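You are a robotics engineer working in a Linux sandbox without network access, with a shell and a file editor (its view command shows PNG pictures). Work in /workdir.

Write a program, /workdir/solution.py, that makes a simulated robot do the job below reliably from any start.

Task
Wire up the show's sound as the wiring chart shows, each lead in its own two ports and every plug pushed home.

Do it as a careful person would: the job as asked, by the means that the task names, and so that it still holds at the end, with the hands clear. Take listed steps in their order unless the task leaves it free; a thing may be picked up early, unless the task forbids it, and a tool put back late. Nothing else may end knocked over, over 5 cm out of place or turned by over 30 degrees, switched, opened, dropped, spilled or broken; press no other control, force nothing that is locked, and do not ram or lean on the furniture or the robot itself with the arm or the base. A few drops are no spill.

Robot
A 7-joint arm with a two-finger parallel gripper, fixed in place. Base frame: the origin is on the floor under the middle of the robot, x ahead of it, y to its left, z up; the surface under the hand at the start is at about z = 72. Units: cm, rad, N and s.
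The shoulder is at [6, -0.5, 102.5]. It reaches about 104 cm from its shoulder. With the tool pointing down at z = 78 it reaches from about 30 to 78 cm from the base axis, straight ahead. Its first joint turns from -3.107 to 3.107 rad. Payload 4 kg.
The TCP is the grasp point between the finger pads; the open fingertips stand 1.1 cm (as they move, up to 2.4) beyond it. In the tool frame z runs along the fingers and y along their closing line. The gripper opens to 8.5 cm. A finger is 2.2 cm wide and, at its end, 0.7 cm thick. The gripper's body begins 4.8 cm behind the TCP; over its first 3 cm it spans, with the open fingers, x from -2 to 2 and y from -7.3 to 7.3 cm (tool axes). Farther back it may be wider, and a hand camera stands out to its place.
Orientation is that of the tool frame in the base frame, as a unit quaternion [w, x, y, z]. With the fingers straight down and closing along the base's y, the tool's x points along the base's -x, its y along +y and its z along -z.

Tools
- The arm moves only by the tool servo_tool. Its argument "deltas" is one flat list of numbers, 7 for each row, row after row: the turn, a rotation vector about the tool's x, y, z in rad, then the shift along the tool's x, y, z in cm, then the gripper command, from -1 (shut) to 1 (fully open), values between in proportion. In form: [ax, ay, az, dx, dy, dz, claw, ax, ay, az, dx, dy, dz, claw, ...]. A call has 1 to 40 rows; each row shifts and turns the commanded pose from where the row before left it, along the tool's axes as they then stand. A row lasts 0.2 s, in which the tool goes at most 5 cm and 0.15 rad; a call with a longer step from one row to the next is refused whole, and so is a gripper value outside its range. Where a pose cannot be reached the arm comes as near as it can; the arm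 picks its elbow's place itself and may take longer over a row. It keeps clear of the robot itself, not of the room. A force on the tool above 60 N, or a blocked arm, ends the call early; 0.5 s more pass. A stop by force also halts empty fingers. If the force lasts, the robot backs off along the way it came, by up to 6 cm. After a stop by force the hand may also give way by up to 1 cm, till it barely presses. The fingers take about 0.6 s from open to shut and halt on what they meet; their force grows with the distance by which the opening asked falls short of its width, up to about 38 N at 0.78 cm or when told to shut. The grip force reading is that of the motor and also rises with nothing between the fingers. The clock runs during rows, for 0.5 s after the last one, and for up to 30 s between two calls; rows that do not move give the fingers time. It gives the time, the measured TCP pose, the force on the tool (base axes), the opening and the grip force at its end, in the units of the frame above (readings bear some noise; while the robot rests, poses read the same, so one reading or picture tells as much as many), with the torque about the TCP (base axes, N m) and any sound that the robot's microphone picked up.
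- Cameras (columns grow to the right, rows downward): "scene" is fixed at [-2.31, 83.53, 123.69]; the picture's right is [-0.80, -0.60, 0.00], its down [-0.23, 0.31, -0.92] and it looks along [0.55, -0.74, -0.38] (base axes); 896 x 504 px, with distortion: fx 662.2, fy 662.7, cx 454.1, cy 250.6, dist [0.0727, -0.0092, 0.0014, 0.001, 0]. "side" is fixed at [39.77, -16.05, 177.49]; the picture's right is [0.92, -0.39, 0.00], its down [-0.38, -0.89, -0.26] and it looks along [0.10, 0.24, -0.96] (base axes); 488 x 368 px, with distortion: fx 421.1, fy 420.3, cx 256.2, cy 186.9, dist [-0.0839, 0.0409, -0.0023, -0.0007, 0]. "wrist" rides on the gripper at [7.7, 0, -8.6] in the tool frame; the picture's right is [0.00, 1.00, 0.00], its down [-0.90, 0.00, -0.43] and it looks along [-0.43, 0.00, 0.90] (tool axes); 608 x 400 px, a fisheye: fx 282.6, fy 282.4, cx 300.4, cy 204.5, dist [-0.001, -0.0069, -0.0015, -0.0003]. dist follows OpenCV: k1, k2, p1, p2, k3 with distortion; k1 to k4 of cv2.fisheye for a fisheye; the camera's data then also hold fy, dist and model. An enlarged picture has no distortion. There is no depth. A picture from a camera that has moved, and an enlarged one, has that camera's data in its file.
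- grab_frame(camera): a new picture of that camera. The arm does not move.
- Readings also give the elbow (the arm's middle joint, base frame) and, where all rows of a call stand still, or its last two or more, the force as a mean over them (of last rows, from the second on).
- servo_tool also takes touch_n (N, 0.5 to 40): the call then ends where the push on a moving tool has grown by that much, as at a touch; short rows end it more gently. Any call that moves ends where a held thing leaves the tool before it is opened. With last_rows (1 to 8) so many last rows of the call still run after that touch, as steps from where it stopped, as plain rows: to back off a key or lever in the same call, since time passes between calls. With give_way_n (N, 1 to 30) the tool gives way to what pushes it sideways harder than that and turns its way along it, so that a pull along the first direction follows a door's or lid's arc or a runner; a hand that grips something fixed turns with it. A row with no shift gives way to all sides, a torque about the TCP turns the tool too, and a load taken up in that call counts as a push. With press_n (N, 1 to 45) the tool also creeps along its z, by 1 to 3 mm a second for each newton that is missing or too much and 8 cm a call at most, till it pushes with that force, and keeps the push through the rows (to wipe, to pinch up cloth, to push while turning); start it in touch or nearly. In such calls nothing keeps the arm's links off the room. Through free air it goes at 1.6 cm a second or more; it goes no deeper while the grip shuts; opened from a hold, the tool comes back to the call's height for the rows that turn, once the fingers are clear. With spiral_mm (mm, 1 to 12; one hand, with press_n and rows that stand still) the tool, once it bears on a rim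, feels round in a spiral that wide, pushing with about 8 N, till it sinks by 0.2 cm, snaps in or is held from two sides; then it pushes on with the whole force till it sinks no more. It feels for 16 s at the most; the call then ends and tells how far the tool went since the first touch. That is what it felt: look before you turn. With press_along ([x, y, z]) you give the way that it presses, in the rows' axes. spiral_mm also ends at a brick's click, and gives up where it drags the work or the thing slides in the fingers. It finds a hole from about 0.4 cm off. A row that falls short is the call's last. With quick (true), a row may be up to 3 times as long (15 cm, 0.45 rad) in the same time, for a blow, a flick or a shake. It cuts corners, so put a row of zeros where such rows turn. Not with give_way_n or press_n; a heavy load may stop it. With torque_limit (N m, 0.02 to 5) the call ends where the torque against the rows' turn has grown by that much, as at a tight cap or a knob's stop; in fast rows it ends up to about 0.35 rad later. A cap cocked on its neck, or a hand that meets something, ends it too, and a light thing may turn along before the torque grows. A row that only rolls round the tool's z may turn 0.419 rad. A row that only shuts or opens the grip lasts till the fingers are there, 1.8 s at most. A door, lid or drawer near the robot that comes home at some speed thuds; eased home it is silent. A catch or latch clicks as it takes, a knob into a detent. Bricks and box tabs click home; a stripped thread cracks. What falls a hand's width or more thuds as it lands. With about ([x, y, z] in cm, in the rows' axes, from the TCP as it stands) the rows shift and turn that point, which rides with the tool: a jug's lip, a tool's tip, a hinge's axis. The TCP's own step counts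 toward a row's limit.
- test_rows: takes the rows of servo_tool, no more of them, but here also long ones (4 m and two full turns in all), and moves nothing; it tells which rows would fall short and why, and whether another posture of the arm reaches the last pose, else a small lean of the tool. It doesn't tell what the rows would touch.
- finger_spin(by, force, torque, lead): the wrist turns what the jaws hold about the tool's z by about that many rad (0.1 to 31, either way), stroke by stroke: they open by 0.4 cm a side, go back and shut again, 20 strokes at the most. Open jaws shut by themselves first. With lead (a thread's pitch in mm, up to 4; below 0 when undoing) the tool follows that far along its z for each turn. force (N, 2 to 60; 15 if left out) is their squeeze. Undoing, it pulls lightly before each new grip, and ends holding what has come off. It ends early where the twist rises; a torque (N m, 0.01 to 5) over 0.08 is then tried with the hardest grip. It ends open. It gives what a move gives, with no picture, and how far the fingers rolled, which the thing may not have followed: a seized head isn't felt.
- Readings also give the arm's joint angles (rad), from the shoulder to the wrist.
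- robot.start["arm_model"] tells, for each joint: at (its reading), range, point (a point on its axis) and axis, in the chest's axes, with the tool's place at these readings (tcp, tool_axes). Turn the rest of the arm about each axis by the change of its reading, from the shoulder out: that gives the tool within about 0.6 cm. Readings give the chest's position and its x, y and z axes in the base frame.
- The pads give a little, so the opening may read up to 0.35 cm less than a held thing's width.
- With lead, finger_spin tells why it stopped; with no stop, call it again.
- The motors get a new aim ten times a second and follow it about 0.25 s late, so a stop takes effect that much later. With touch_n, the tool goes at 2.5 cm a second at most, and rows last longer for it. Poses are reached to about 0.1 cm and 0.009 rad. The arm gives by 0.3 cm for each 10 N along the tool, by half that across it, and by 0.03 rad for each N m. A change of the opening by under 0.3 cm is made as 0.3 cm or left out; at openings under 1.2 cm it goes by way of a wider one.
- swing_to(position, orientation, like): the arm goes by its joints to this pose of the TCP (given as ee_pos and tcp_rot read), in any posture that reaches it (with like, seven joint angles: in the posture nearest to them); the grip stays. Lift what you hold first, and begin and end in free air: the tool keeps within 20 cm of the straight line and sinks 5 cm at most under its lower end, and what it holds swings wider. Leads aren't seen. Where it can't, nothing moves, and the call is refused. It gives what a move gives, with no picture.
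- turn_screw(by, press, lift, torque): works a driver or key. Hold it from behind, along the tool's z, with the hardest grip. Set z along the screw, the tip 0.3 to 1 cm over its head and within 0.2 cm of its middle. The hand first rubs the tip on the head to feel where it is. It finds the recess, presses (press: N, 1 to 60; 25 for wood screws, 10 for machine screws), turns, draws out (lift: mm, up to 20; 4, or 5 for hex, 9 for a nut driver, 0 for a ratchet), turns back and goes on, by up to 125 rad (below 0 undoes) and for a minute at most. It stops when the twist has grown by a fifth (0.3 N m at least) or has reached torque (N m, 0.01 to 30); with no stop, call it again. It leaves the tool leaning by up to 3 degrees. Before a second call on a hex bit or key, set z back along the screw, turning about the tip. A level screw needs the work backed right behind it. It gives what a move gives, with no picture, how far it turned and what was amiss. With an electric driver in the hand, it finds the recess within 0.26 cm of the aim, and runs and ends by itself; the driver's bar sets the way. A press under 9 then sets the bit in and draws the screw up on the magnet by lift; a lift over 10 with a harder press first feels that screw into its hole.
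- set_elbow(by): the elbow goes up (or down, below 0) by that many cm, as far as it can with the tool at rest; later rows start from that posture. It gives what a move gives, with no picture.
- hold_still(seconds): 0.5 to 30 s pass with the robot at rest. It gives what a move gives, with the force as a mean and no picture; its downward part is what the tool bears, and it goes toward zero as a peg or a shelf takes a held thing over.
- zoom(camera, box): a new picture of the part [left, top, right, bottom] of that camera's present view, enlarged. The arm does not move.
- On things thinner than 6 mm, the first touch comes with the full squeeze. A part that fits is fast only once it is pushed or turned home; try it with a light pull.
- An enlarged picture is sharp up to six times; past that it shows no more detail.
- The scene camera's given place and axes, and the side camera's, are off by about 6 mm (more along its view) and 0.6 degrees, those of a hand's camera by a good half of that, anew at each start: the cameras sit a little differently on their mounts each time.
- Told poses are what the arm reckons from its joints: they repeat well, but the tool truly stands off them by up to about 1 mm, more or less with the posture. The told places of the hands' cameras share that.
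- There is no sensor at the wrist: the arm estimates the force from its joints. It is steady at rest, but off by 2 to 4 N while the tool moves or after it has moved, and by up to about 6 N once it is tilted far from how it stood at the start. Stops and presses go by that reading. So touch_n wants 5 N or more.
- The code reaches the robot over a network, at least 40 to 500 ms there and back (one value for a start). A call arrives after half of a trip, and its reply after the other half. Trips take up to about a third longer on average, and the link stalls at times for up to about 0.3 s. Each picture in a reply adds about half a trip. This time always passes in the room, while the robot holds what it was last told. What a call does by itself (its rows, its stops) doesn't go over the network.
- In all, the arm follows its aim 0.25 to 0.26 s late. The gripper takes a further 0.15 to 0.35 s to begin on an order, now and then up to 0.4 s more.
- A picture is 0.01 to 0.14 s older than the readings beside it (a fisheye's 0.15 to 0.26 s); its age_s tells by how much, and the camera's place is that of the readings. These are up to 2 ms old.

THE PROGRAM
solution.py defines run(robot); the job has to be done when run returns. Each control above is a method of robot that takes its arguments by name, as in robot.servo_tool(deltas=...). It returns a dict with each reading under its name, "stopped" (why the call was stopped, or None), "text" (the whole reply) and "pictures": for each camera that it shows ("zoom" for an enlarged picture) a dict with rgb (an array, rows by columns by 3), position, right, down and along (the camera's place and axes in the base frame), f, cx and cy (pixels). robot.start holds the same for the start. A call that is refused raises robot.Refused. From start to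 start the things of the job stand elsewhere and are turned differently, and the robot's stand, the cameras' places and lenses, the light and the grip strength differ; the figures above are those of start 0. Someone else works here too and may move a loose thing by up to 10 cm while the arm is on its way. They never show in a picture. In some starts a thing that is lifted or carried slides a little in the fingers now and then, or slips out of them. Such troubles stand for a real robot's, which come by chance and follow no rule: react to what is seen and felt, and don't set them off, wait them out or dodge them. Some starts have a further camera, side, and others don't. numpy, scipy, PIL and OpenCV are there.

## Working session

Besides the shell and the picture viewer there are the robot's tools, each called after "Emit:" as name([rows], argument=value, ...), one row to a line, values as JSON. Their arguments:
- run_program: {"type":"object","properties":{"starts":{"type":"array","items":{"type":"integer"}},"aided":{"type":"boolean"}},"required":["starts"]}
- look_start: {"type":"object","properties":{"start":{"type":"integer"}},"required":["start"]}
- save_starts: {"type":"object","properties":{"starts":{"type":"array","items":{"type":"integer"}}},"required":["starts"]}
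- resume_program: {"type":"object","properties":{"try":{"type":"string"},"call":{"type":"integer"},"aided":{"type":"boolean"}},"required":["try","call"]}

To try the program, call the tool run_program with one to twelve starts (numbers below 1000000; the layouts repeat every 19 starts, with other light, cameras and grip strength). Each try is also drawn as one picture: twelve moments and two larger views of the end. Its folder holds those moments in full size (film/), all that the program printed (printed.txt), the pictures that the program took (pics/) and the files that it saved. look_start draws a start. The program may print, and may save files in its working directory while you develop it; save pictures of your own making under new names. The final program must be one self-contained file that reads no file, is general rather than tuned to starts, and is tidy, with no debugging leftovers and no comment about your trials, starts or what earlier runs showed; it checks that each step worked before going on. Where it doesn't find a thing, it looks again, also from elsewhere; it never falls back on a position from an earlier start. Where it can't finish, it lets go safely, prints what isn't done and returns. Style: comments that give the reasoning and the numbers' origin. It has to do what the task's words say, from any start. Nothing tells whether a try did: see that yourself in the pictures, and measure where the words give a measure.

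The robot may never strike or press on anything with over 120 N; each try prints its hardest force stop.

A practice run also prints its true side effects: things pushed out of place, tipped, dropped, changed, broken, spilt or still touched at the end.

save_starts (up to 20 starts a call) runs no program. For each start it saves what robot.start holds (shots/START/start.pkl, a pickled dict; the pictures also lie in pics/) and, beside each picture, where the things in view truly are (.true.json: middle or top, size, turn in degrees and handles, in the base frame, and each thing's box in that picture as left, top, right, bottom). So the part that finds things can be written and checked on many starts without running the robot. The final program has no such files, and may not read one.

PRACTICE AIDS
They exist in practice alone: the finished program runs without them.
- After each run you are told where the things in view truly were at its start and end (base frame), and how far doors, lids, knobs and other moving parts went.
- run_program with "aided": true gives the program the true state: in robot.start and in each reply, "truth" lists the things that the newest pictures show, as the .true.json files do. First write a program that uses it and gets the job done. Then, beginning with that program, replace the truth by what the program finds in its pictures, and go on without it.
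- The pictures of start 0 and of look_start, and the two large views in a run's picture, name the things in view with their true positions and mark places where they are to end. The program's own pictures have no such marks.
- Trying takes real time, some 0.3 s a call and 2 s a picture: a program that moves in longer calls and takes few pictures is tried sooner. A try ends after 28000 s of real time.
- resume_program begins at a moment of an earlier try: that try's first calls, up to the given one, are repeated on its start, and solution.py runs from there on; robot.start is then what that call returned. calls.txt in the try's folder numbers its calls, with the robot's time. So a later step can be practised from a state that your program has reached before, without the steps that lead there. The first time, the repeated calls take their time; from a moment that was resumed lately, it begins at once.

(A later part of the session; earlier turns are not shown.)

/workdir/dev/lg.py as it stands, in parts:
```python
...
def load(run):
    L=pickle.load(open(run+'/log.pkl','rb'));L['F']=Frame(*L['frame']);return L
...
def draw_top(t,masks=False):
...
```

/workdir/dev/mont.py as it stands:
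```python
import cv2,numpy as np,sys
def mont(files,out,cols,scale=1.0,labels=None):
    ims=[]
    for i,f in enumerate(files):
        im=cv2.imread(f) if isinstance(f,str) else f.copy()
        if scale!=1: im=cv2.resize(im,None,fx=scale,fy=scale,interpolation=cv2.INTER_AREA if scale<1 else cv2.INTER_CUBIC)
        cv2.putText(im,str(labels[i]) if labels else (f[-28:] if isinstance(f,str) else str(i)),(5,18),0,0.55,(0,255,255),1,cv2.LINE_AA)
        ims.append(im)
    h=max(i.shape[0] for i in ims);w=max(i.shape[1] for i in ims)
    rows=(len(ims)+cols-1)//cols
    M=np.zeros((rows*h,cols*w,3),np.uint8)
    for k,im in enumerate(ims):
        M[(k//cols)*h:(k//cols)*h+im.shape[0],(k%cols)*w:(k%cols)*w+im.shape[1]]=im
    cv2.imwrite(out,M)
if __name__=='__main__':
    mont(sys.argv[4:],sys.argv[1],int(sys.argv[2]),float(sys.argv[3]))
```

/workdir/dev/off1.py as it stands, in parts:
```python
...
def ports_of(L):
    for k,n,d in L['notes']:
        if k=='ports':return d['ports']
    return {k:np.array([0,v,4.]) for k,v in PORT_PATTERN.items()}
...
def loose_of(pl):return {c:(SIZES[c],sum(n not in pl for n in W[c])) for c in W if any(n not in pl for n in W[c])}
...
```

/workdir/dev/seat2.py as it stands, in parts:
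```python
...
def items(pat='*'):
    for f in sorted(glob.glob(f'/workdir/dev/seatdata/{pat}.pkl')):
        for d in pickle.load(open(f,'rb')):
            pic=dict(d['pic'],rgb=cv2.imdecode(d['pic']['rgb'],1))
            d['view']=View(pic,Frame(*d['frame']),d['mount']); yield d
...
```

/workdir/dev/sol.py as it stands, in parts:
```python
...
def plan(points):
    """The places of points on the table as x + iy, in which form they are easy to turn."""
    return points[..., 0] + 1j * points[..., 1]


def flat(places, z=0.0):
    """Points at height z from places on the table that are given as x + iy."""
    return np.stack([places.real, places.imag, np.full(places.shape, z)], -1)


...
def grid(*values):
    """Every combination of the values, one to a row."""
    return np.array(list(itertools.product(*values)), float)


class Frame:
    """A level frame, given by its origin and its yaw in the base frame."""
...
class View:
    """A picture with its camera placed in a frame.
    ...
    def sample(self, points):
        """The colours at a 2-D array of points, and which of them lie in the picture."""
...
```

Emit:
run_program(starts=[417,401,404])

```text
start 417: the program ran to its end; ended at 2613 s after 1594 calls; force stops 0; side effects: none; picture: runs/064_start417/film.png
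truly, at the start (base frame, cm): red lead middle [75.6, -32.5, 72.3]; red plug middle [61.3, -27.4, 72.6], turned 18.0 degrees; red plug middle [60.5, -31.1, 72.6], turned 60.0 degrees; blue lead middle [61.2, -22.3, 72.3]; blue plug middle [47.0, -27.5, 72.6], turned 108.0 degrees; blue plug middle [48.7, -30.9, 72.6], turned 64.0 degrees; yellow lead middle [73.0, -40.3, 72.3]; yellow plug middle [58.9, -36.2, 72.6], turned -105.0 degrees; yellow plug middle [57.7, -39.8, 72.6], turned 60.0 degrees; white lead middle [29.1, -20.2, 72.3]; white plug middle [44.9, -18.4, 72.7], turned 73.0 degrees; white plug middle [44.9, -22.1, 72.7], turned -84.0 degrees; green lead middle [20.6, -39.3, 72.3]; green plug middle [36.5, -38.8, 72.7], turned 68.0 degrees; green plug middle [36.2, -42.5, 72.7], turned -89.0 degrees; orange lead middle [19.9, -28.3, 72.3]
truly, at the end (base frame, cm): red lead middle [66.3, -31.1, 74.2]; red plug middle [80.5, -42.3, 76.0], turned 180.0 degrees; red plug middle [51.9, -42.3, 76.0], turned -180.0 degrees; blue lead middle [59.6, -30.9, 73.9]; blue plug middle [72.5, -42.3, 76.0], turned 179.0 degrees; blue plug middle [47.5, -42.3, 76.0], turned 2.0 degrees; yellow lead middle [58.9, -28.2, 73.5]; yellow plug middle [64.5, -42.3, 76.0], turned 124.0 degrees; yellow plug middle [56.3, -42.3, 76.0], turned 179.0 degrees; white lead middle [31.8, -29.0, 73.6]; white plug middle [24.2, -43.1, 76.0], turned -171.0 degrees; white plug middle [41.5, -43.1, 76.0], turned -154.0 degrees; green lead middle [30.4, -30.6, 73.8]; green plug middle [19.4, -43.1, 76.0], turned -2.0 degrees; green plug middle [37.1, -43.1, 76.0], turned -172.0 degrees; orange lead middle [1.8, -33.9, 73.0]
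A step did not work: no orange plug is seen.
A step did not work: neither a orange plug nor a hold on its cord is seen.
A step did not work: there is no plug in MIXER MON.
A step did not work: a finger came down on something.
A step did not work: the arm was stopped over the table.
A step did not work: the arm was stopped over the table.
A step did not work: a finger came down on something.
A step did not work: no white plug is seen.
A step did not work: the arm was stopped over the table.
A step did not work: the arm was stopped over the table.
A step did not work: neither a orange plug nor a hold on its cord is seen.
A step did not work: the arm was stopped over the table.
A step did not work: a finger came down on something.
A step did not work: the arm was stopped over the table.
A step did not work: the arm was stopped over the table.
A step did not work: the arm was stopped over the table.
A step did not work: neither a orange plug nor a hold on its cord is seen.
A step did not work: the orange plug is not where it was seen.
A step did not work: a finger came down on something.
A step did not work: the orange plug is not where it was seen.
A step did not work: neither a orange plug nor a hold on its cord is seen.
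A step did not work: the arm was stopped over the table.
Not done: no orange plug is in MIXER MON.

start 401: the program ran to its end; ended at 952 s after 664 calls; force stops 0; side effects: none; picture: runs/064_start401/film.png
truly, at the start (base frame, cm): red lead middle [63.2, -41.0, 72.3]; red plug middle [48.5, -37.2, 72.6], turned 45.0 degrees; red plug middle [48.1, -41.0, 72.6], turned 64.0 degrees; blue lead middle [58.8, -28.2, 72.3]; blue plug middle [43.7, -29.6, 72.6], turned 100.0 degrees; blue plug middle [44.5, -33.3, 72.6], turned 101.0 degrees; yellow lead middle [65.9, -50.4, 72.3]; yellow plug middle [51.8, -46.4, 72.6], turned -105.0 degrees; yellow plug middle [50.6, -49.9, 72.6], turned 59.0 degrees; white lead middle [12.5, -25.8, 71.4]; white plug middle [28.1, -29.0, 72.7], turned -111.0 degrees; white plug middle [26.7, -32.6, 72.7], turned -111.0 degrees; green lead middle [24.3, -50.5, 72.3]; green plug middle [38.5, -47.4, 72.7], turned 110.0 degrees; green plug middle [40.2, -50.8, 72.7], turned -60.0 degrees; orange lead middle [10.3, -46.0, 72.3]
truly, at the end (base frame, cm): red lead middle [61.3, -41.1, 74.1]; red plug middle [75.5, -52.3, 76.0], turned 180.0 degrees; red plug middle [46.9, -52.3, 76.0], turned 178.0 degrees; blue lead middle [55.2, -40.3, 74.0]; blue plug middle [67.5, -52.3, 76.0], turned 180.0 degrees; blue plug middle [42.5, -52.3, 76.0], turned 0.0 degrees; yellow lead middle [59.2, -39.4, 73.4]; yellow plug middle [59.5, -52.3, 76.0], turned 1.0 degrees; yellow plug middle [51.3, -52.3, 76.0], turned 5.0 degrees; white lead middle [27.5, -39.2, 73.7]; white plug middle [19.2, -53.1, 76.0], turned -180.0 degrees; white plug middle [36.5, -53.1, 76.0], turned 180.0 degrees; green lead middle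 [21.8, -40.2, 73.7]; green plug middle [14.4, -53.1, 76.0], turned -2.0 degrees; green plug middle [32.1, -53.1, 76.0], turned -177.0 degrees; orange lead middle [15.9, -39.9, 74.1]
A step did not work: seen from close by, the plug can't be taken.
All six leads are plugged in as the chart shows.

start 404: the program ran to its end; ended at 1021 s after 690 calls; force stops 0; side effects: none; picture: runs/064_start404/film.png
truly, at the start (base frame, cm): red lead middle [20.7, 48.4, 72.3]; red plug middle [32.6, 38.2, 72.6], turned 56.0 degrees; red plug middle [33.4, 41.5, 72.6], turned 66.0 degrees; blue lead middle [28.1, 38.2, 72.3]; blue plug middle [37.3, 30.4, 72.6], turned -174.0 degrees; blue plug middle [41.0, 31.3, 72.6], turned 177.0 degrees; yellow lead middle [34.9, 46.6, 72.3]; yellow plug middle [45.3, 35.9, 72.6], turned 71.0 degrees; yellow plug middle [47.7, 38.3, 72.6], turned -136.0 degrees; white lead middle [47.2, 7.4, 72.3]; white plug middle [36.3, 19.0, 72.7], turned -158.0 degrees; white plug middle [39.3, 21.2, 72.7], turned 43.0 degrees; green lead middle [65.1, 20.3, 72.3]; green plug middle [52.0, 28.5, 72.7], turned -127.0 degrees; green plug middle [53.8, 31.8, 72.7], turned 64.0 degrees; orange lead middle [61.8, 11.4, 72.3]
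truly, at the end (base frame, cm): red lead middle [26.9, 42.8, 74.1]; red plug middle [46.2, 41.9, 76.0], turned 163.0 degrees; red plug middle [26.0, 62.1, 76.0], turned 140.0 degrees; blue lead middle [32.0, 39.4, 73.9]; blue plug middle [31.7, 56.4, 76.0], turned -51.0 degrees; blue plug middle [49.3, 38.8, 76.0], turned -46.0 degrees; yellow lead middle [32.6, 38.0, 73.7]; yellow plug middle [37.3, 50.8, 76.0], turned 143.0 degrees; yellow plug middle [43.1, 45.0, 76.0], turned -47.0 degrees; white lead middle [51.1, 18.3, 73.7]; white plug middle [66.4, 22.9, 76.0], turned 12.0 degrees; white plug middle [54.2, 35.1, 76.0], turned 135.0 degrees; green lead middle [53.3, 16.2, 74.0]; green plug middle [69.8, 19.5, 76.0], turned 134.0 degrees; green plug middle [57.3, 32.0, 76.0], turned -44.0 degrees; orange lead middle [59.5, 11.2, 74.2]
A step did not work: no orange plug is seen.
A step did not work: there is no plug in MIXER MON.
A step did not work: no white plug is seen.
A step did not work: a finger came down on something.
A step did not work: a finger came down on something.
All six leads are plugged in as the chart shows.
```

```bash
cd /workdir && cp dev/final_v3.py solution.py; grep -E "^SCAN|^TROUBLE|^ENDS|^SHIFT|^HAUL|^GRASP" runs/064_start417/debug.txt | cut -c1-210 | head -50; ls -la runs/064_start417/log.pkl; cat dev/show.py | head -30
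```

```text
SCAN r(-12.3 16.1 -102 1.00) r(-16.0 16.9 -102 1.00) b(-12.6 4.4 -62 0.98) b(-16.0 2.6 -62 0.94) y(-7.3 14.5 -108 0.99) y(-3.7 13.3 -109 0.90) w(-25.1 -0.5 90 1.00) w(-21.3 -0.5 90 1.00) g(-4.8 -9.0 85 0.98) g(
GRASP red HOST OUT [-15.96  16.93] [-15.85  17.42   0.35] [-102.91   17.      0.  ] 2.2 cost 0.99
SCAN r(-12.1 27.4 -87 0.99) b(-12.6 4.4 -62 0.98) b(-16.0 2.6 -61 0.95) y(-7.3 14.5 -109 0.98) y(-3.7 13.3 -109 0.89) w(-25.1 -0.5 90 1.00) w(-21.3 -0.5 90 1.00) g(-4.8 -9.1 85 0.98) g(-1.0 -9.4 83 0.80) o(-12.
GRASP orange SPEAKER IN [-15.79  -9.65] [-15.84 -10.15   0.35] [85.36 17.    0.  ] 2.4 cost 0.0
SCAN r(-12.1 27.5 -87 0.99) b(-12.6 4.3 -62 0.98) b(-16.0 2.6 -62 0.93) y(-7.3 14.5 -109 0.99) y(-3.7 13.3 -109 0.83) w(-25.1 -0.5 90 1.00) w(-21.3 -0.5 90 1.00) g(-4.8 -9.1 85 0.98) g(-1.0 -9.4 83 0.82)
TROUBLE no orange plug is seen
SCAN r(-12.2 27.4 -87 0.98) b(-16.0 2.6 -62 0.99) b(-12.6 4.3 -62 0.99) y(-7.2 14.6 -108 0.86) y(-3.8 13.4 -106 0.72) w(-21.3 -0.5 90 0.76) w(-25.1 -0.4 88 0.72) g(-4.8 -9.0 85 0.93) g(-1.1 -9.3 83 0.70)
ENDS orange []
TROUBLE neither a orange plug nor a hold on its cord is seen
SCAN r(-12.2 27.5 -87 0.99) b(-12.6 4.4 -62 0.98) b(-16.0 2.6 -62 0.93) y(-7.3 14.5 -109 0.98) y(-3.7 13.3 -108 0.87) w(-21.4 -0.5 89 1.00) w(-25.1 -0.5 90 1.00) g(-4.8 -9.1 85 0.98) g(-1.0 -9.4 82 0.82)
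TROUBLE there is no plug in MIXER MON
SCAN r(-12.1 27.4 -87 0.98) b(-12.6 4.3 -62 0.99) b(-16.0 2.5 -62 0.99) y(-7.3 14.5 -109 0.85) y(-3.6 13.3 -102 0.75) w(-21.3 -0.4 91 0.73) w(-25.1 -0.4 90 0.71) g(-4.8 -9.0 85 0.92) g(-0.8 -9.3 83 0.69)
ENDS orange [array([-18. , -45.2])]
SHIFT cord orange [-18.04 -45.24] -102.0 at [-17.19 -41.43   0.28] [-36.5  -5.    0. ] behind 3.9 cost 2.21 by [ 5. -1.] 0.0
TROUBLE a finger came down on something
SCAN r(-12.1 27.4 -87 0.99) b(-12.6 4.4 -62 0.97) b(-16.0 2.6 -61 0.94) y(-7.3 14.5 -109 0.98) y(-3.7 13.3 -109 0.91) w(-25.2 -0.5 90 1.00) w(-21.3 -0.5 90 1.00) g(-4.8 -9.1 85 0.98) g(-1.0 -9.4 83 0.81)
ENDS orange [array([-14.7, -39.4]), array([-24.1, -48. ])]
SHIFT cord orange [-24.07 -47.99] -130.67 at [-20.03 -43.71   0.28] [-3.67 -5.    0.  ] behind 5.9 cost 4.42 by [10.  1.] 0.0
TROUBLE the arm was stopped over the table
SCAN r(-12.2 27.4 -87 0.98) b(-16.0 2.6 -62 0.99) b(-12.6 4.3 -61 0.99) y(-7.3 14.6 -109 0.84) y(-3.6 13.4 -102 0.75) w(-21.3 -0.4 89 0.71) w(-25.1 -0.4 89 0.71) g(-4.8 -9.0 84 0.93) g(-0.8 -9.3 83 0.69)
ENDS orange [array([-18. , -44.5]), array([-15.3, -21. ])]
SHIFT cord orange [-17.97 -44.49] -107.33 at [-16.04 -24.4    0.28] [65.16  0.    0.  ] behind 20.4 cost 3.63 by [ 9. 12.] 0.0
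TROUBLE the arm was stopped over the table
SCAN r(-12.1 27.4 -87 0.99) b(-12.6 4.4 -62 0.98) b(-16.0 2.6 -61 0.95) y(-7.3 14.5 -109 0.99) y(-3.7 13.3 -109 0.93) w(-25.2 -0.5 90 1.00) w(-21.3 -0.5 89 1.00) g(-4.8 -9.1 85 0.98) g(-1.0 -9.4 81 0.81)
GRASP blue GUEST OUT [-15.99   2.63] [-16.23   3.07   0.35] [-61.65  17.     0.  ] 2.2 cost 0.06
SCAN r(-12.1 27.5 -87 0.86) b(-15.5 9.6 -72 0.98) y(-7.3 14.5 -109 0.98) y(-3.7 13.3 -109 0.89) w(-21.3 -0.5 89 1.00) w(-25.1 -0.5 91 0.99) g(-4.7 -9.1 85 0.98) g(-1.0 -9.4 82 0.81)
GRASP green RECORDER B [-4.71 -8.96] [-4.74 -9.46  0.58] [84.84 13.   -9.  ] 2.4 cost 0.95
SCAN r(-12.1 27.5 -87 0.86) b(-15.6 9.6 -72 0.97) y(-7.3 14.5 -108 0.99) y(-3.7 13.3 -110 0.85) w(-21.4 -0.5 90 1.00) w(-25.2 -0.5 90 1.00) g(-2.0 -11.8 76 0.96)
SHIFT cord green [ -1.98 -11.78] 76.03 at [ -3.06 -15.53   0.28] [7.53 0.   0.  ] behind 3.9 cost 0.95 by [-6.  0.] 0.0
SCAN r(-12.2 27.5 -87 0.86) b(-15.6 9.6 -72 0.99) y(-7.3 14.5 -108 0.99) y(-3.7 13.3 -109 0.84) w(-25.1 -0.5 90 1.00) w(-21.3 -0.6 90 1.00) g(-8.6 -12.6 86 0.97)
GRASP white RECORDER A [-25.05  -0.54] [-25.05  -1.04   0.35] [89.9 17.   0. ] 2.4 cost 0.0
SCAN r(-12.1 27.5 -88 0.86) b(-15.6 9.6 -72 0.99) y(-7.2 14.5 -108 0.98) y(-3.7 13.3 -108 0.85) w(-21.9 -6.3 95 1.00) g(-8.6 -12.6 85 0.97)
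GRASP yellow STOVE OUT [-7.22 14.54] [-7.04 15.01  0.37] [-109.65   13.      3.  ] 2.2 cost 1.37
SCAN r(-12.2 27.4 -84 0.87) b(-15.6 9.6 -72 0.98) y(-3.6 13.2 -102 0.86) w(-21.9 -6.3 95 1.00) g(-8.6 -12.6 86 0.97)
SHIFT barrel yellow [-3.63 13.22] -102.42 at [-3.52 13.23  0.48] [ 81.25   0.   -20.  ] behind 0.0 cost 1.8 by [-4. -1.] 45.0
SCAN r(-12.2 27.4 -84 0.84) b(-15.6 9.6 -72 0.98) y(-7.4 12.0 -87 0.95) w(-21.9 -6.3 95 1.00) g(-8.6 -12.6 86 0.97)
GRASP yellow MIXER IN 1 [-7.41 12.06] [-7.44 12.56  0.35] [-87.2  17.    0. ] 2.2 cost 0.48
SCAN r(-12.3 27.4 -84 0.88) b(-15.5 9.6 -73 0.99) w(-21.9 -6.3 95 1.00) g(-8.6 -12.6 85 0.97)
GRASP green MIXER B [ -8.56 -12.48] [ -8.59 -12.98   0.35] [86.64 17.    0.  ] 2.4 cost 0.0
SCAN r(-12.2 27.4 -84 0.87) b(-15.5 9.6 -73 0.98) w(-20.7 -3.5 112 1.00)
SHIFT barrel red [-12.24  27.39] -84.46 at [-12.17  26.72   0.7 ] [107.38   7.   -24.  ] behind -0.7 cost 9.9 by [ 2. -4.] 75.0
TROUBLE a finger came down on something
SCAN r(-12.3 27.3 -83 0.86) b(-15.6 9.5 -73 0.99)
TROUBLE no white plug is seen
SCAN r(-12.3 27.3 -83 0.87) b(-15.5 9.6 -73 0.99) w(-20.7 -3.5 113 1.00)
SHIFT cord red [-12.3   27.29] -83.77 at [-12.47  31.78   0.57] [70.73 18.    0.  ] behind 3.9 cost 4.54 by [ -8. -15.] 0.0
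SCAN r(-17.2 16.8 -88 0.85) b(-11.2 3.1 -67 0.98)
ENDS white [array([-12.2, -19.6]), array([-20.8, -21.1])]
SHIFT cord white [-12.17 -19.59] 2.0 at [-16.56 -19.81   0.28] [-79.   0.   0.] behind 4.4 cost 1.52 by [3. 2.] 0.0
SCAN r(-17.2 16.8 -88 0.86) b(-11.1 3.2 -67 0.99) w(-20.7 -2.8 106 1.00)
-rw-r--r-- 1 agent agent 344924570 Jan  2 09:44 runs/064_start417/log.pkl
import sys,glob;sys.path.insert(0,'dev')
from mont import mont
d=sys.argv[1];f=sorted(glob.glob(d+'/pics/*zoom.png'))
a=int(sys.argv[2]) if len(sys.argv)>2 else 0;b=int(sys.argv[3]) if len(sys.argv)>3 else 999
f=[g for g in f if a<=int(g.split('/')[-1].split('_')[0])<=b]
cols=int(sys.argv[4]) if len(sys.argv)>4 else 4
mont(f,'dev/m1.png',cols,float(sys.argv[5]) if len(sys.argv)>5 else 0.7,[g.split('/')[-1][:-9] for g in f])
```

```bash
cd /workdir/dev && mkdir -p topdata && cat > mktops.py <<'E'
"""mktops.py RUN... : keep only the table views of these logs, compressed"""
from off1 import *
import os
for r in sys.argv[1:]:
    b=os.path.basename(r)
    if os.path.exists(f'/workdir/dev/topdata/{b}.pkl') or not os.path.exists(r+'/log.pkl'): continue
    try: L=load(r)
    except Exception as e: continue
    P=ports_of(L);out=[]
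    for kd,n,k in L['notes']:
        if kd=='top':
            out.append(dict(run=b,call=n,plugged=k['plugged'],ports=P,frame=L['frame'],mount=L['mount'],tiles=[(dict(p,rgb=cv2.imencode('.png',p['rgb'],[cv2.IMWRITE_PNG_COMPRESSION,1])[1]),lo,hi) for _,p,lo,hi in k['tiles']]))
    pickle.dump(out,open(f'/workdir/dev/topdata/{b}.pkl','wb'));print(b,len(out),end='; ',flush=True);del L
E
cat > td.py <<'E'
from off1 import *
def tops_of(b): return pickle.load(open(f'/workdir/dev/topdata/{b}.pkl','rb'))
def tiles_of(d): return [(View(dict(p,rgb=cv2.imdecode(p['rgb'],1)),Frame(*d['frame']),d['mount']),lo,hi) for p,lo,hi in d['tiles']]
def make(d,cls=None,rgb=True):
    tl=tiles_of(d);top=(cls or TopView)(tl,loose_of(d['plugged']),[d['ports'][n] for n in d['plugged']])
    if rgb:
        im=np.zeros(top.points.shape,np.float32);best=np.full(top.seen.shape,np.inf);y=top.points[...,1]
        for v,lo,hi in tl:
            c,s=v.sample(top.points);o=np.where(s,abs(y-(lo[1]+hi[1])/2),np.inf);im[o<best]=c[o<best];best=np.minimum(best,o)
        top.rgb=im
    return top
E
python3 mktops.py /workdir/runs/064_* ; python3 - <<'E'
from td import *
T=[d for d in tops_of('064_start417') if len(d['tiles'])>1]
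ims=[]
for d in (T[2],T[3],T[-1]):
    t=make(d);ims.append(np.hstack([draw_top(t)[:,-720:],draw_top(t,True)[:,-720:]]))
cv2.imwrite('chk/t1.png',np.vstack(ims))
E
```

```text
064_start401 35; 064_start404 33; 064_start417 75; 
```

View /workdir/dev/chk/t1.png

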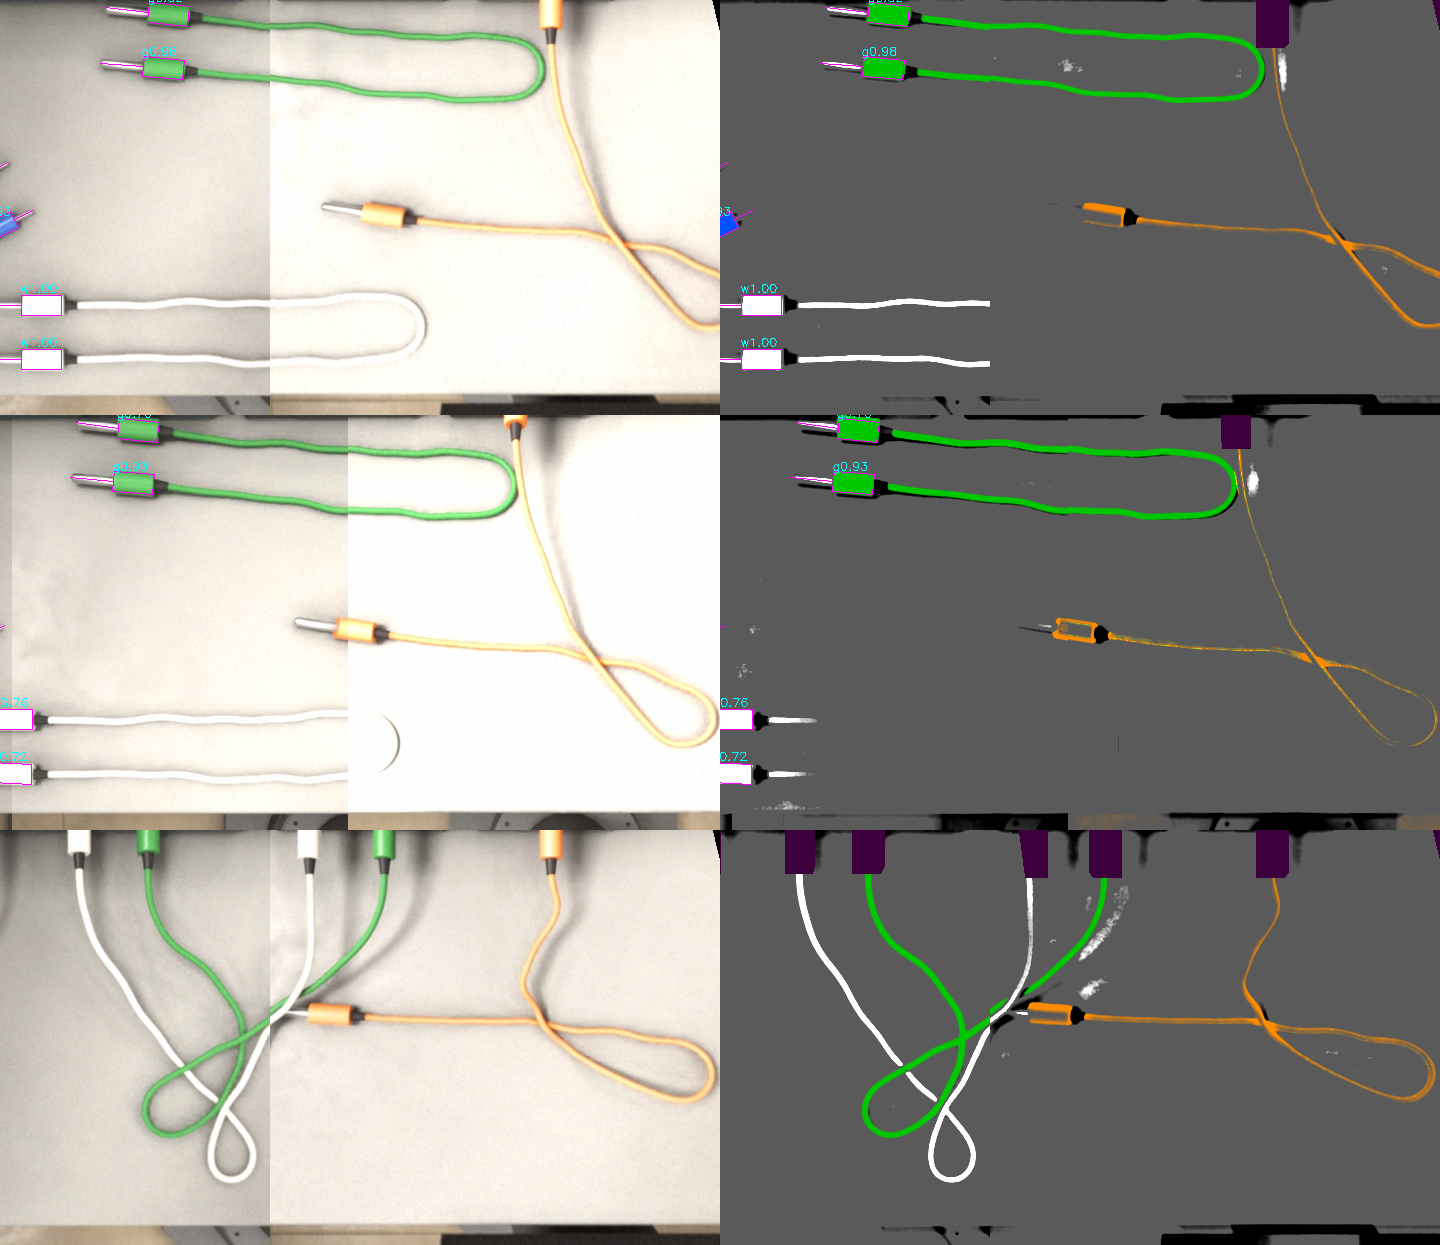

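```bash
cd /workdir/dev && python3 mktops.py /workdir/runs/033_* /workdir/runs/042_* /workdir/runs/052_* /workdir/runs/053_* /workdir/runs/062_* /workdir/runs/031_* /workdir/runs/028_* >/dev/null; du -sh topdata; python3 - <<'E'
from td import *
import os,collections
for f in sorted(glob.glob('topdata/*.pkl')):
    b=os.path.basename(f)[:-4];S=collections.defaultdict(list);close=[]
    for d in tops_of(b):
        for v,lo,hi in tiles_of(d):
            P=flat(plan(grid(np.linspace(lo[0],hi[0],30),np.linspace(lo[1],hi[1],30))),0.6)[None]
            c,s=v.sample(P);m=np.median(c[s],0).max()
            if len(d['tiles'])>1:S[round((lo[1]+hi[1])/2)].append(m)
            else:close.append((round(v.position[0]),round(v.position[1]),int(m)))
    hot=max(np.median(v) for v in S.values())
    print(b,{k:int(np.median(v)) for k,v in sorted(S.items())},'close max',max(c[2] for c in close) if close else None, sorted(set(close),key=lambda c:c[1])[:7] if hot>225 else '')
E
sed -n '/^def viewing_pose/,/^def go_high/p' src/b_survey.py
```

```text
1.9G	topdata
028_start24 {-31: 161, -2: 139, 27: 100} close max 158 
028_start26 {-36: 160, -31: 151, -12: 140, -2: 127, 11: 105, 27: 86, 33: 81} close max 152 
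028_start27 {-31: 183, -2: 150, 27: 103} close max 159 
028_start31 {-31: 232, -2: 176, 27: 125} close max 224 [(-24, -12, 202), (-8, -12, 189), (-22, -11, 224), (-11, -7, 196), (-15, -6, 186), (-6, -5, 156), (-24, 2, 186)]
028_start33 {-36: 174, -31: 175, -12: 154, -2: 140, 11: 107, 27: 88, 33: 91} close max 170 
028_start34 {-36: 182, -31: 179, -12: 152, -2: 146, 11: 126, 27: 110, 33: 103} close max 163 
028_start35 {-31: 200, -2: 167, 27: 126} close max 182 
028_start38 {-31: 170, -2: 135, 27: 94} close max 157 
028_start39 {-36: 177, -31: 171, -12: 159, -2: 140, 11: 115, 27: 97, 33: 92} close max 163 
028_start45 {-36: 170, -31: 177, -12: 160, -2: 145, 11: 128, 27: 107, 33: 104} close max 169 
031_start41 {-36: 187, -31: 183, -12: 163, -2: 145, 11: 126, 27: 102, 33: 99} close max 170 
031_start44 {-36: 218, -31: 213, -12: 191, -2: 176, 11: 140, 27: 114, 33: 106} close max 209 
031_start48 {-31: 178, -2: 142, 27: 99} close max 173 
031_start52 {-36: 219, -31: 228, -12: 216, -2: 177, 11: 145, 27: 117, 33: 112} close max 229 [(-25, -25, 229), (-21, -21, 216), (-25, -17, 216), (-12, -15, 204), (-9, -10, 194), (-8, -9, 195), (-6, -7, 191)]
031_start53 {-36: 219, -31: 221, -12: 206, -2: 180, 11: 160, 27: 145, 33: 128} close max 205 
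031_start56 {-36: 195, -31: 195, -12: 174, -2: 152, 11: 136, 27: 112, 33: 103} close max 189 
031_start58 {-31: 190, -2: 148, 27: 92} close max 176 
031_start64 {-36: 200, -31: 199, -12: 180, -2: 176, 11: 149, 27: 120, 33: 119} close max 197 
033_start133 {-36: 195, -31: 179, -12: 154, -2: 137, 11: 103, 27: 86, 33: 84} close max 183 
033_start135 {-31: 163, -2: 129, 27: 79} close max 165 
033_start137 {-36: 207, -31: 216, -12: 194, -2: 179, 11: 151, 27: 130, 33: 122} close max 216 
033_start138 {-31: 191, -2: 177, 27: 122} close max 192 
033_start141 {-36: 185, -31: 185, -12: 159, -2: 138, 11: 107, 27: 85, 33: 80} close max 173 
033_start142 {-31: 141, -2: 117, 27: 88} close max 130 
033_start144 {-31: 192, -2: 160, 27: 106} close max 178 
033_start145 {-36: 217, -31: 213, -12: 195, -2: 173, 11: 146, 27: 114, 33: 112} close max 202 
033_start146 {-31: 184, -2: 147, 27: 109} close max 165 
033_start149 {-31: 188, -2: 150, 27: 105} close max 165 
033_start150 {-31: 151, -2: 123, 27: 92} close max 162 
033_start151 {-36: 216, -31: 216, -12: 198, -2: 171, 11: 154, 27: 129, 33: 125} close max 209 
042_start212 {-31: 187, -2: 156, 27: 109} close max 175 
042_start213 {-36: 224, -31: 226, -12: 192, -2: 161, 11: 135, 27: 103, 33: 98} close max 193 [(-12, -17, 193), (-6, -14, 182), (-13, -10, 187), (-6, -9, 179), (-23, -6, 178), (-18, -3, 170), (-9, -1, 142)]
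052_start213 {-31: 197, -2: 138, 27: 80} close max 194 
053_start229 {-36: 167, -31: 156, -12: 142, -2: 130, 11: 108, 27: 90, 33: 81} close max 144 
053_start230 {-31: 177, -2: 140, 27: 91} close max 160 
053_start231 {-36: 183, -31: 190, -12: 168, -2: 151, 11: 127, 27: 99, 33: 100} close max 181 
053_start232 {-36: 214, -31: 224, -12: 213, -2: 173, 11: 151, 27: 109, 33: 101} close max 216 
053_start233 {-31: 175, -2: 150, 27: 110} close max 163 
053_start234 {-36: 188, -31: 178, -12: 168, -2: 148, 11: 118, 27: 92, 33: 90} close max 179 
053_start235 {-36: 186, -31: 179, -12: 155, -2: 135, 11: 100, 27: 78, 33: 72} close max 174 
053_start236 {-36: 207, -31: 206, -12: 177, -2: 157, 11: 132, 27: 105, 33: 99} close max 175 
053_start237 {-36: 189, -31: 189, -12: 171, -2: 155, 11: 131, 27: 101, 33: 95} close max 174 
053_start240 {-31: 136, -2: 111, 27: 82} close max 136 
062_start400 {-36: 205, -31: 211, -12: 171, -2: 153, 11: 114, 27: 96, 33: 87} close max 182 
062_start403 {-31: 197, -2: 166, 27: 114} close max 194 
062_start406 {-31: 211, -2: 178, 27: 111} close max 204 
064_start401 {-36: 231, -31: 229, -12: 202, -2: 174, 11: 140, 27: 112, 33: 107} close max 208 [(-8, -28, 208), (-10, -23, 199), (-10, -23, 192), (-14, -16, 208), (-24, -12, 203), (-9, -8, 174), (-16, -5, 197)]
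064_start404 {-36: 233, -31: 224, -12: 204, -2: 175, 11: 139, 27: 111, 33: 106} close max 222 [(-12, -23, 222), (-8, -11, 202), (-16, -11, 188), (-6, -7, 194), (-20, -4, 192), (-24, -3, 157), (-6, 4, 114)]
064_start417 {-36: 253, -31: 253, -12: 233, -2: 197, 11: 158, 27: 121, 33: 114} close max 254 [(-14, -23, 254), (-13, -22, 243), (-9, -13, 246), (-16, -10, 227), (-6, -9, 203), (-21, -3, 232), (-24, -1, 187)]
def viewing_pose(arm, points, eye, yaw=0.0, tilt=rad(10)):
    """A pose that puts the hand camera near eye and shows the points, clear of the fingers.

    yaw and tilt are wishes; an easy reach and a full view weigh more.
    """
    offsets = grid((0, -4, 4, 8), (0, -6, 6, -14, 14), (0, 3, 7), rad(np.arange(-165, 166, 15)),
                   rad([-15, 0, 10, 20]), rad([-30, -15, 0, 15, 30]))
    poses = offsets + np.r_[eye, yaw, 0, 0]
    poses[:, :3] -= tool_axes(poses) @ arm.camera_in_tool()[0]
    px = arm.pixels_from(poses, np.asarray(points, float))
    # The fingers begin at row 232 of the picture; its corners are dark.
    outside = np.maximum(np.abs(px - [304, 118]) - [220, 112], 0).sum(-1).max(-1)
    strain = arm.strain(poses)
    cost = (outside / 10 + 4 * strain + 100 * (strain > 0.8)
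            + np.linalg.norm(offsets[:, :3], axis=1) / 6 + np.abs(offsets[:, 3])
            + 2 * np.abs(poses[:, 4] - tilt) + 2 * np.abs(poses[:, 5]))
    return arm.unwound(poses[cost.argmin()])


def go_high(arm, pose):
```

```bash
cd /workdir && ls runs/064_start417/pics | sed -n 1,12p | tr '\n' ' '; ls runs/064_start417/pics | grep -v zoom | head; python3 - <<'E'
import pickle
L=pickle.load(open('runs/058_start316/log.pkl','rb'))
for n,k,r in L['log'][:8]: print(n,list(r.get('pictures',{})))
E
```

```text
000_scene.json 000_scene.png 000_side.json 000_side.png 000_wrist.json 000_wrist.png 004_zoom.json 004_zoom.png 007_zoom.json 007_zoom.png 011_zoom.json 011_zoom.png 000_scene.json
000_scene.png
000_side.json
000_side.png
000_wrist.json
000_wrist.png
test_rows []
servo_tool []
zoom ['zoom']
test_rows []
servo_tool []
zoom ['zoom']
test_rows []
servo_tool []
```

```bash
cd /workdir; ls dev dev/src; wc -l dev/src/*.py; cat dev/build.sh; cat dev/td.py
```

```text
dev:
base.py
build.sh
cases.pkl
ch1.py
chk
closes.py
cmp.pkl
cmp.py
debug.py
ed1.py
ed2.py
ed3.py
ed4.py
final_v1.py
final_v2.py
final_v3.py
fit1.py
fit2.py
fit3.py
fit4.py
fit5.py
grips.pkl
grips.py
hands.pkl
handview.py
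lay.py
lg.py
m1.png
m2.png
m3.png
mkhands.py
mkseats.py
mktops.py
mont.py
noses.py
off1.py
off10.py
off11.py
off12.py
off2.py
off3.py
off4.py
off5.py
off6.py
off7.py
off8.py
off9.py
pick.py
pr.sh
probe.sh
prof.pkl
rect.py
rehome.sh
replay.py
resume.sh
resume2.sh
rings.py
rough.pkl
rough.py
sameport.py
sc1.py
seat1.py
seat2.pkl
seat2.py
seat3.py
seat4.py
seat5.pkl
seat5.py
seat6.py
seat7.pkl
seat7.py
seatdata
seats.py
show.py
show.sh
sol.py
sol_old.py
src
src_v1
src_v10
src_v11
src_v12
src_v2
src_v3
src_v4
src_v5
src_v6
src_v7
src_v8
src_v9
strip.py
strips.py
sum.sh
t0.py
t1.py
t2.py
t3.py
t4.py
t5.py
t6.py
t7.py
t8.py
t9.py
td.py
tidy.py
topdata
zlist.py
zn.py
zs.py

dev/src:
a_core.py
b_survey.py
c_chart.py
d_leads.py
e_plan.py
f_measure.py
g_work.py
   380 dev/src/a_core.py
   250 dev/src/b_survey.py
   132 dev/src/c_chart.py
   229 dev/src/d_leads.py
   407 dev/src/e_plan.py
   121 dev/src/f_measure.py
   517 dev/src/g_work.py
  2036 total
#!/bin/bash
# build.sh [test-file]  -> solution.py with harness ; build.sh final -> clean
cd /workdir
if [ "$1" = final ]; then cat dev/src/*.py | grep -vE '^\s*(say|note)\(|global FIT' > solution.py; else cat dev/src/*.py $@ dev/debug.py > solution.py; fi
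cat dev/src/*.py > dev/sol.py
python3 -m py_compile solution.py && wc -l solution.py
from off1 import *
def tops_of(b): return pickle.load(open(f'/workdir/dev/topdata/{b}.pkl','rb'))
def tiles_of(d): return [(View(dict(p,rgb=cv2.imdecode(p['rgb'],1)),Frame(*d['frame']),d['mount']),lo,hi) for p,lo,hi in d['tiles']]
def make(d,cls=None,rgb=True):
    tl=tiles_of(d);top=(cls or TopView)(tl,loose_of(d['plugged']),[d['ports'][n] for n in d['plugged']])
    if rgb:
        im=np.zeros(top.points.shape,np.float32);best=np.full(top.seen.shape,np.inf);y=top.points[...,1]
        for v,lo,hi in tl:
            c,s=v.sample(top.points);o=np.where(s,abs(y-(lo[1]+hi[1])/2),np.inf);im[o<best]=c[o<best];best=np.minimum(best,o)
        top.rgb=im
    return top
```

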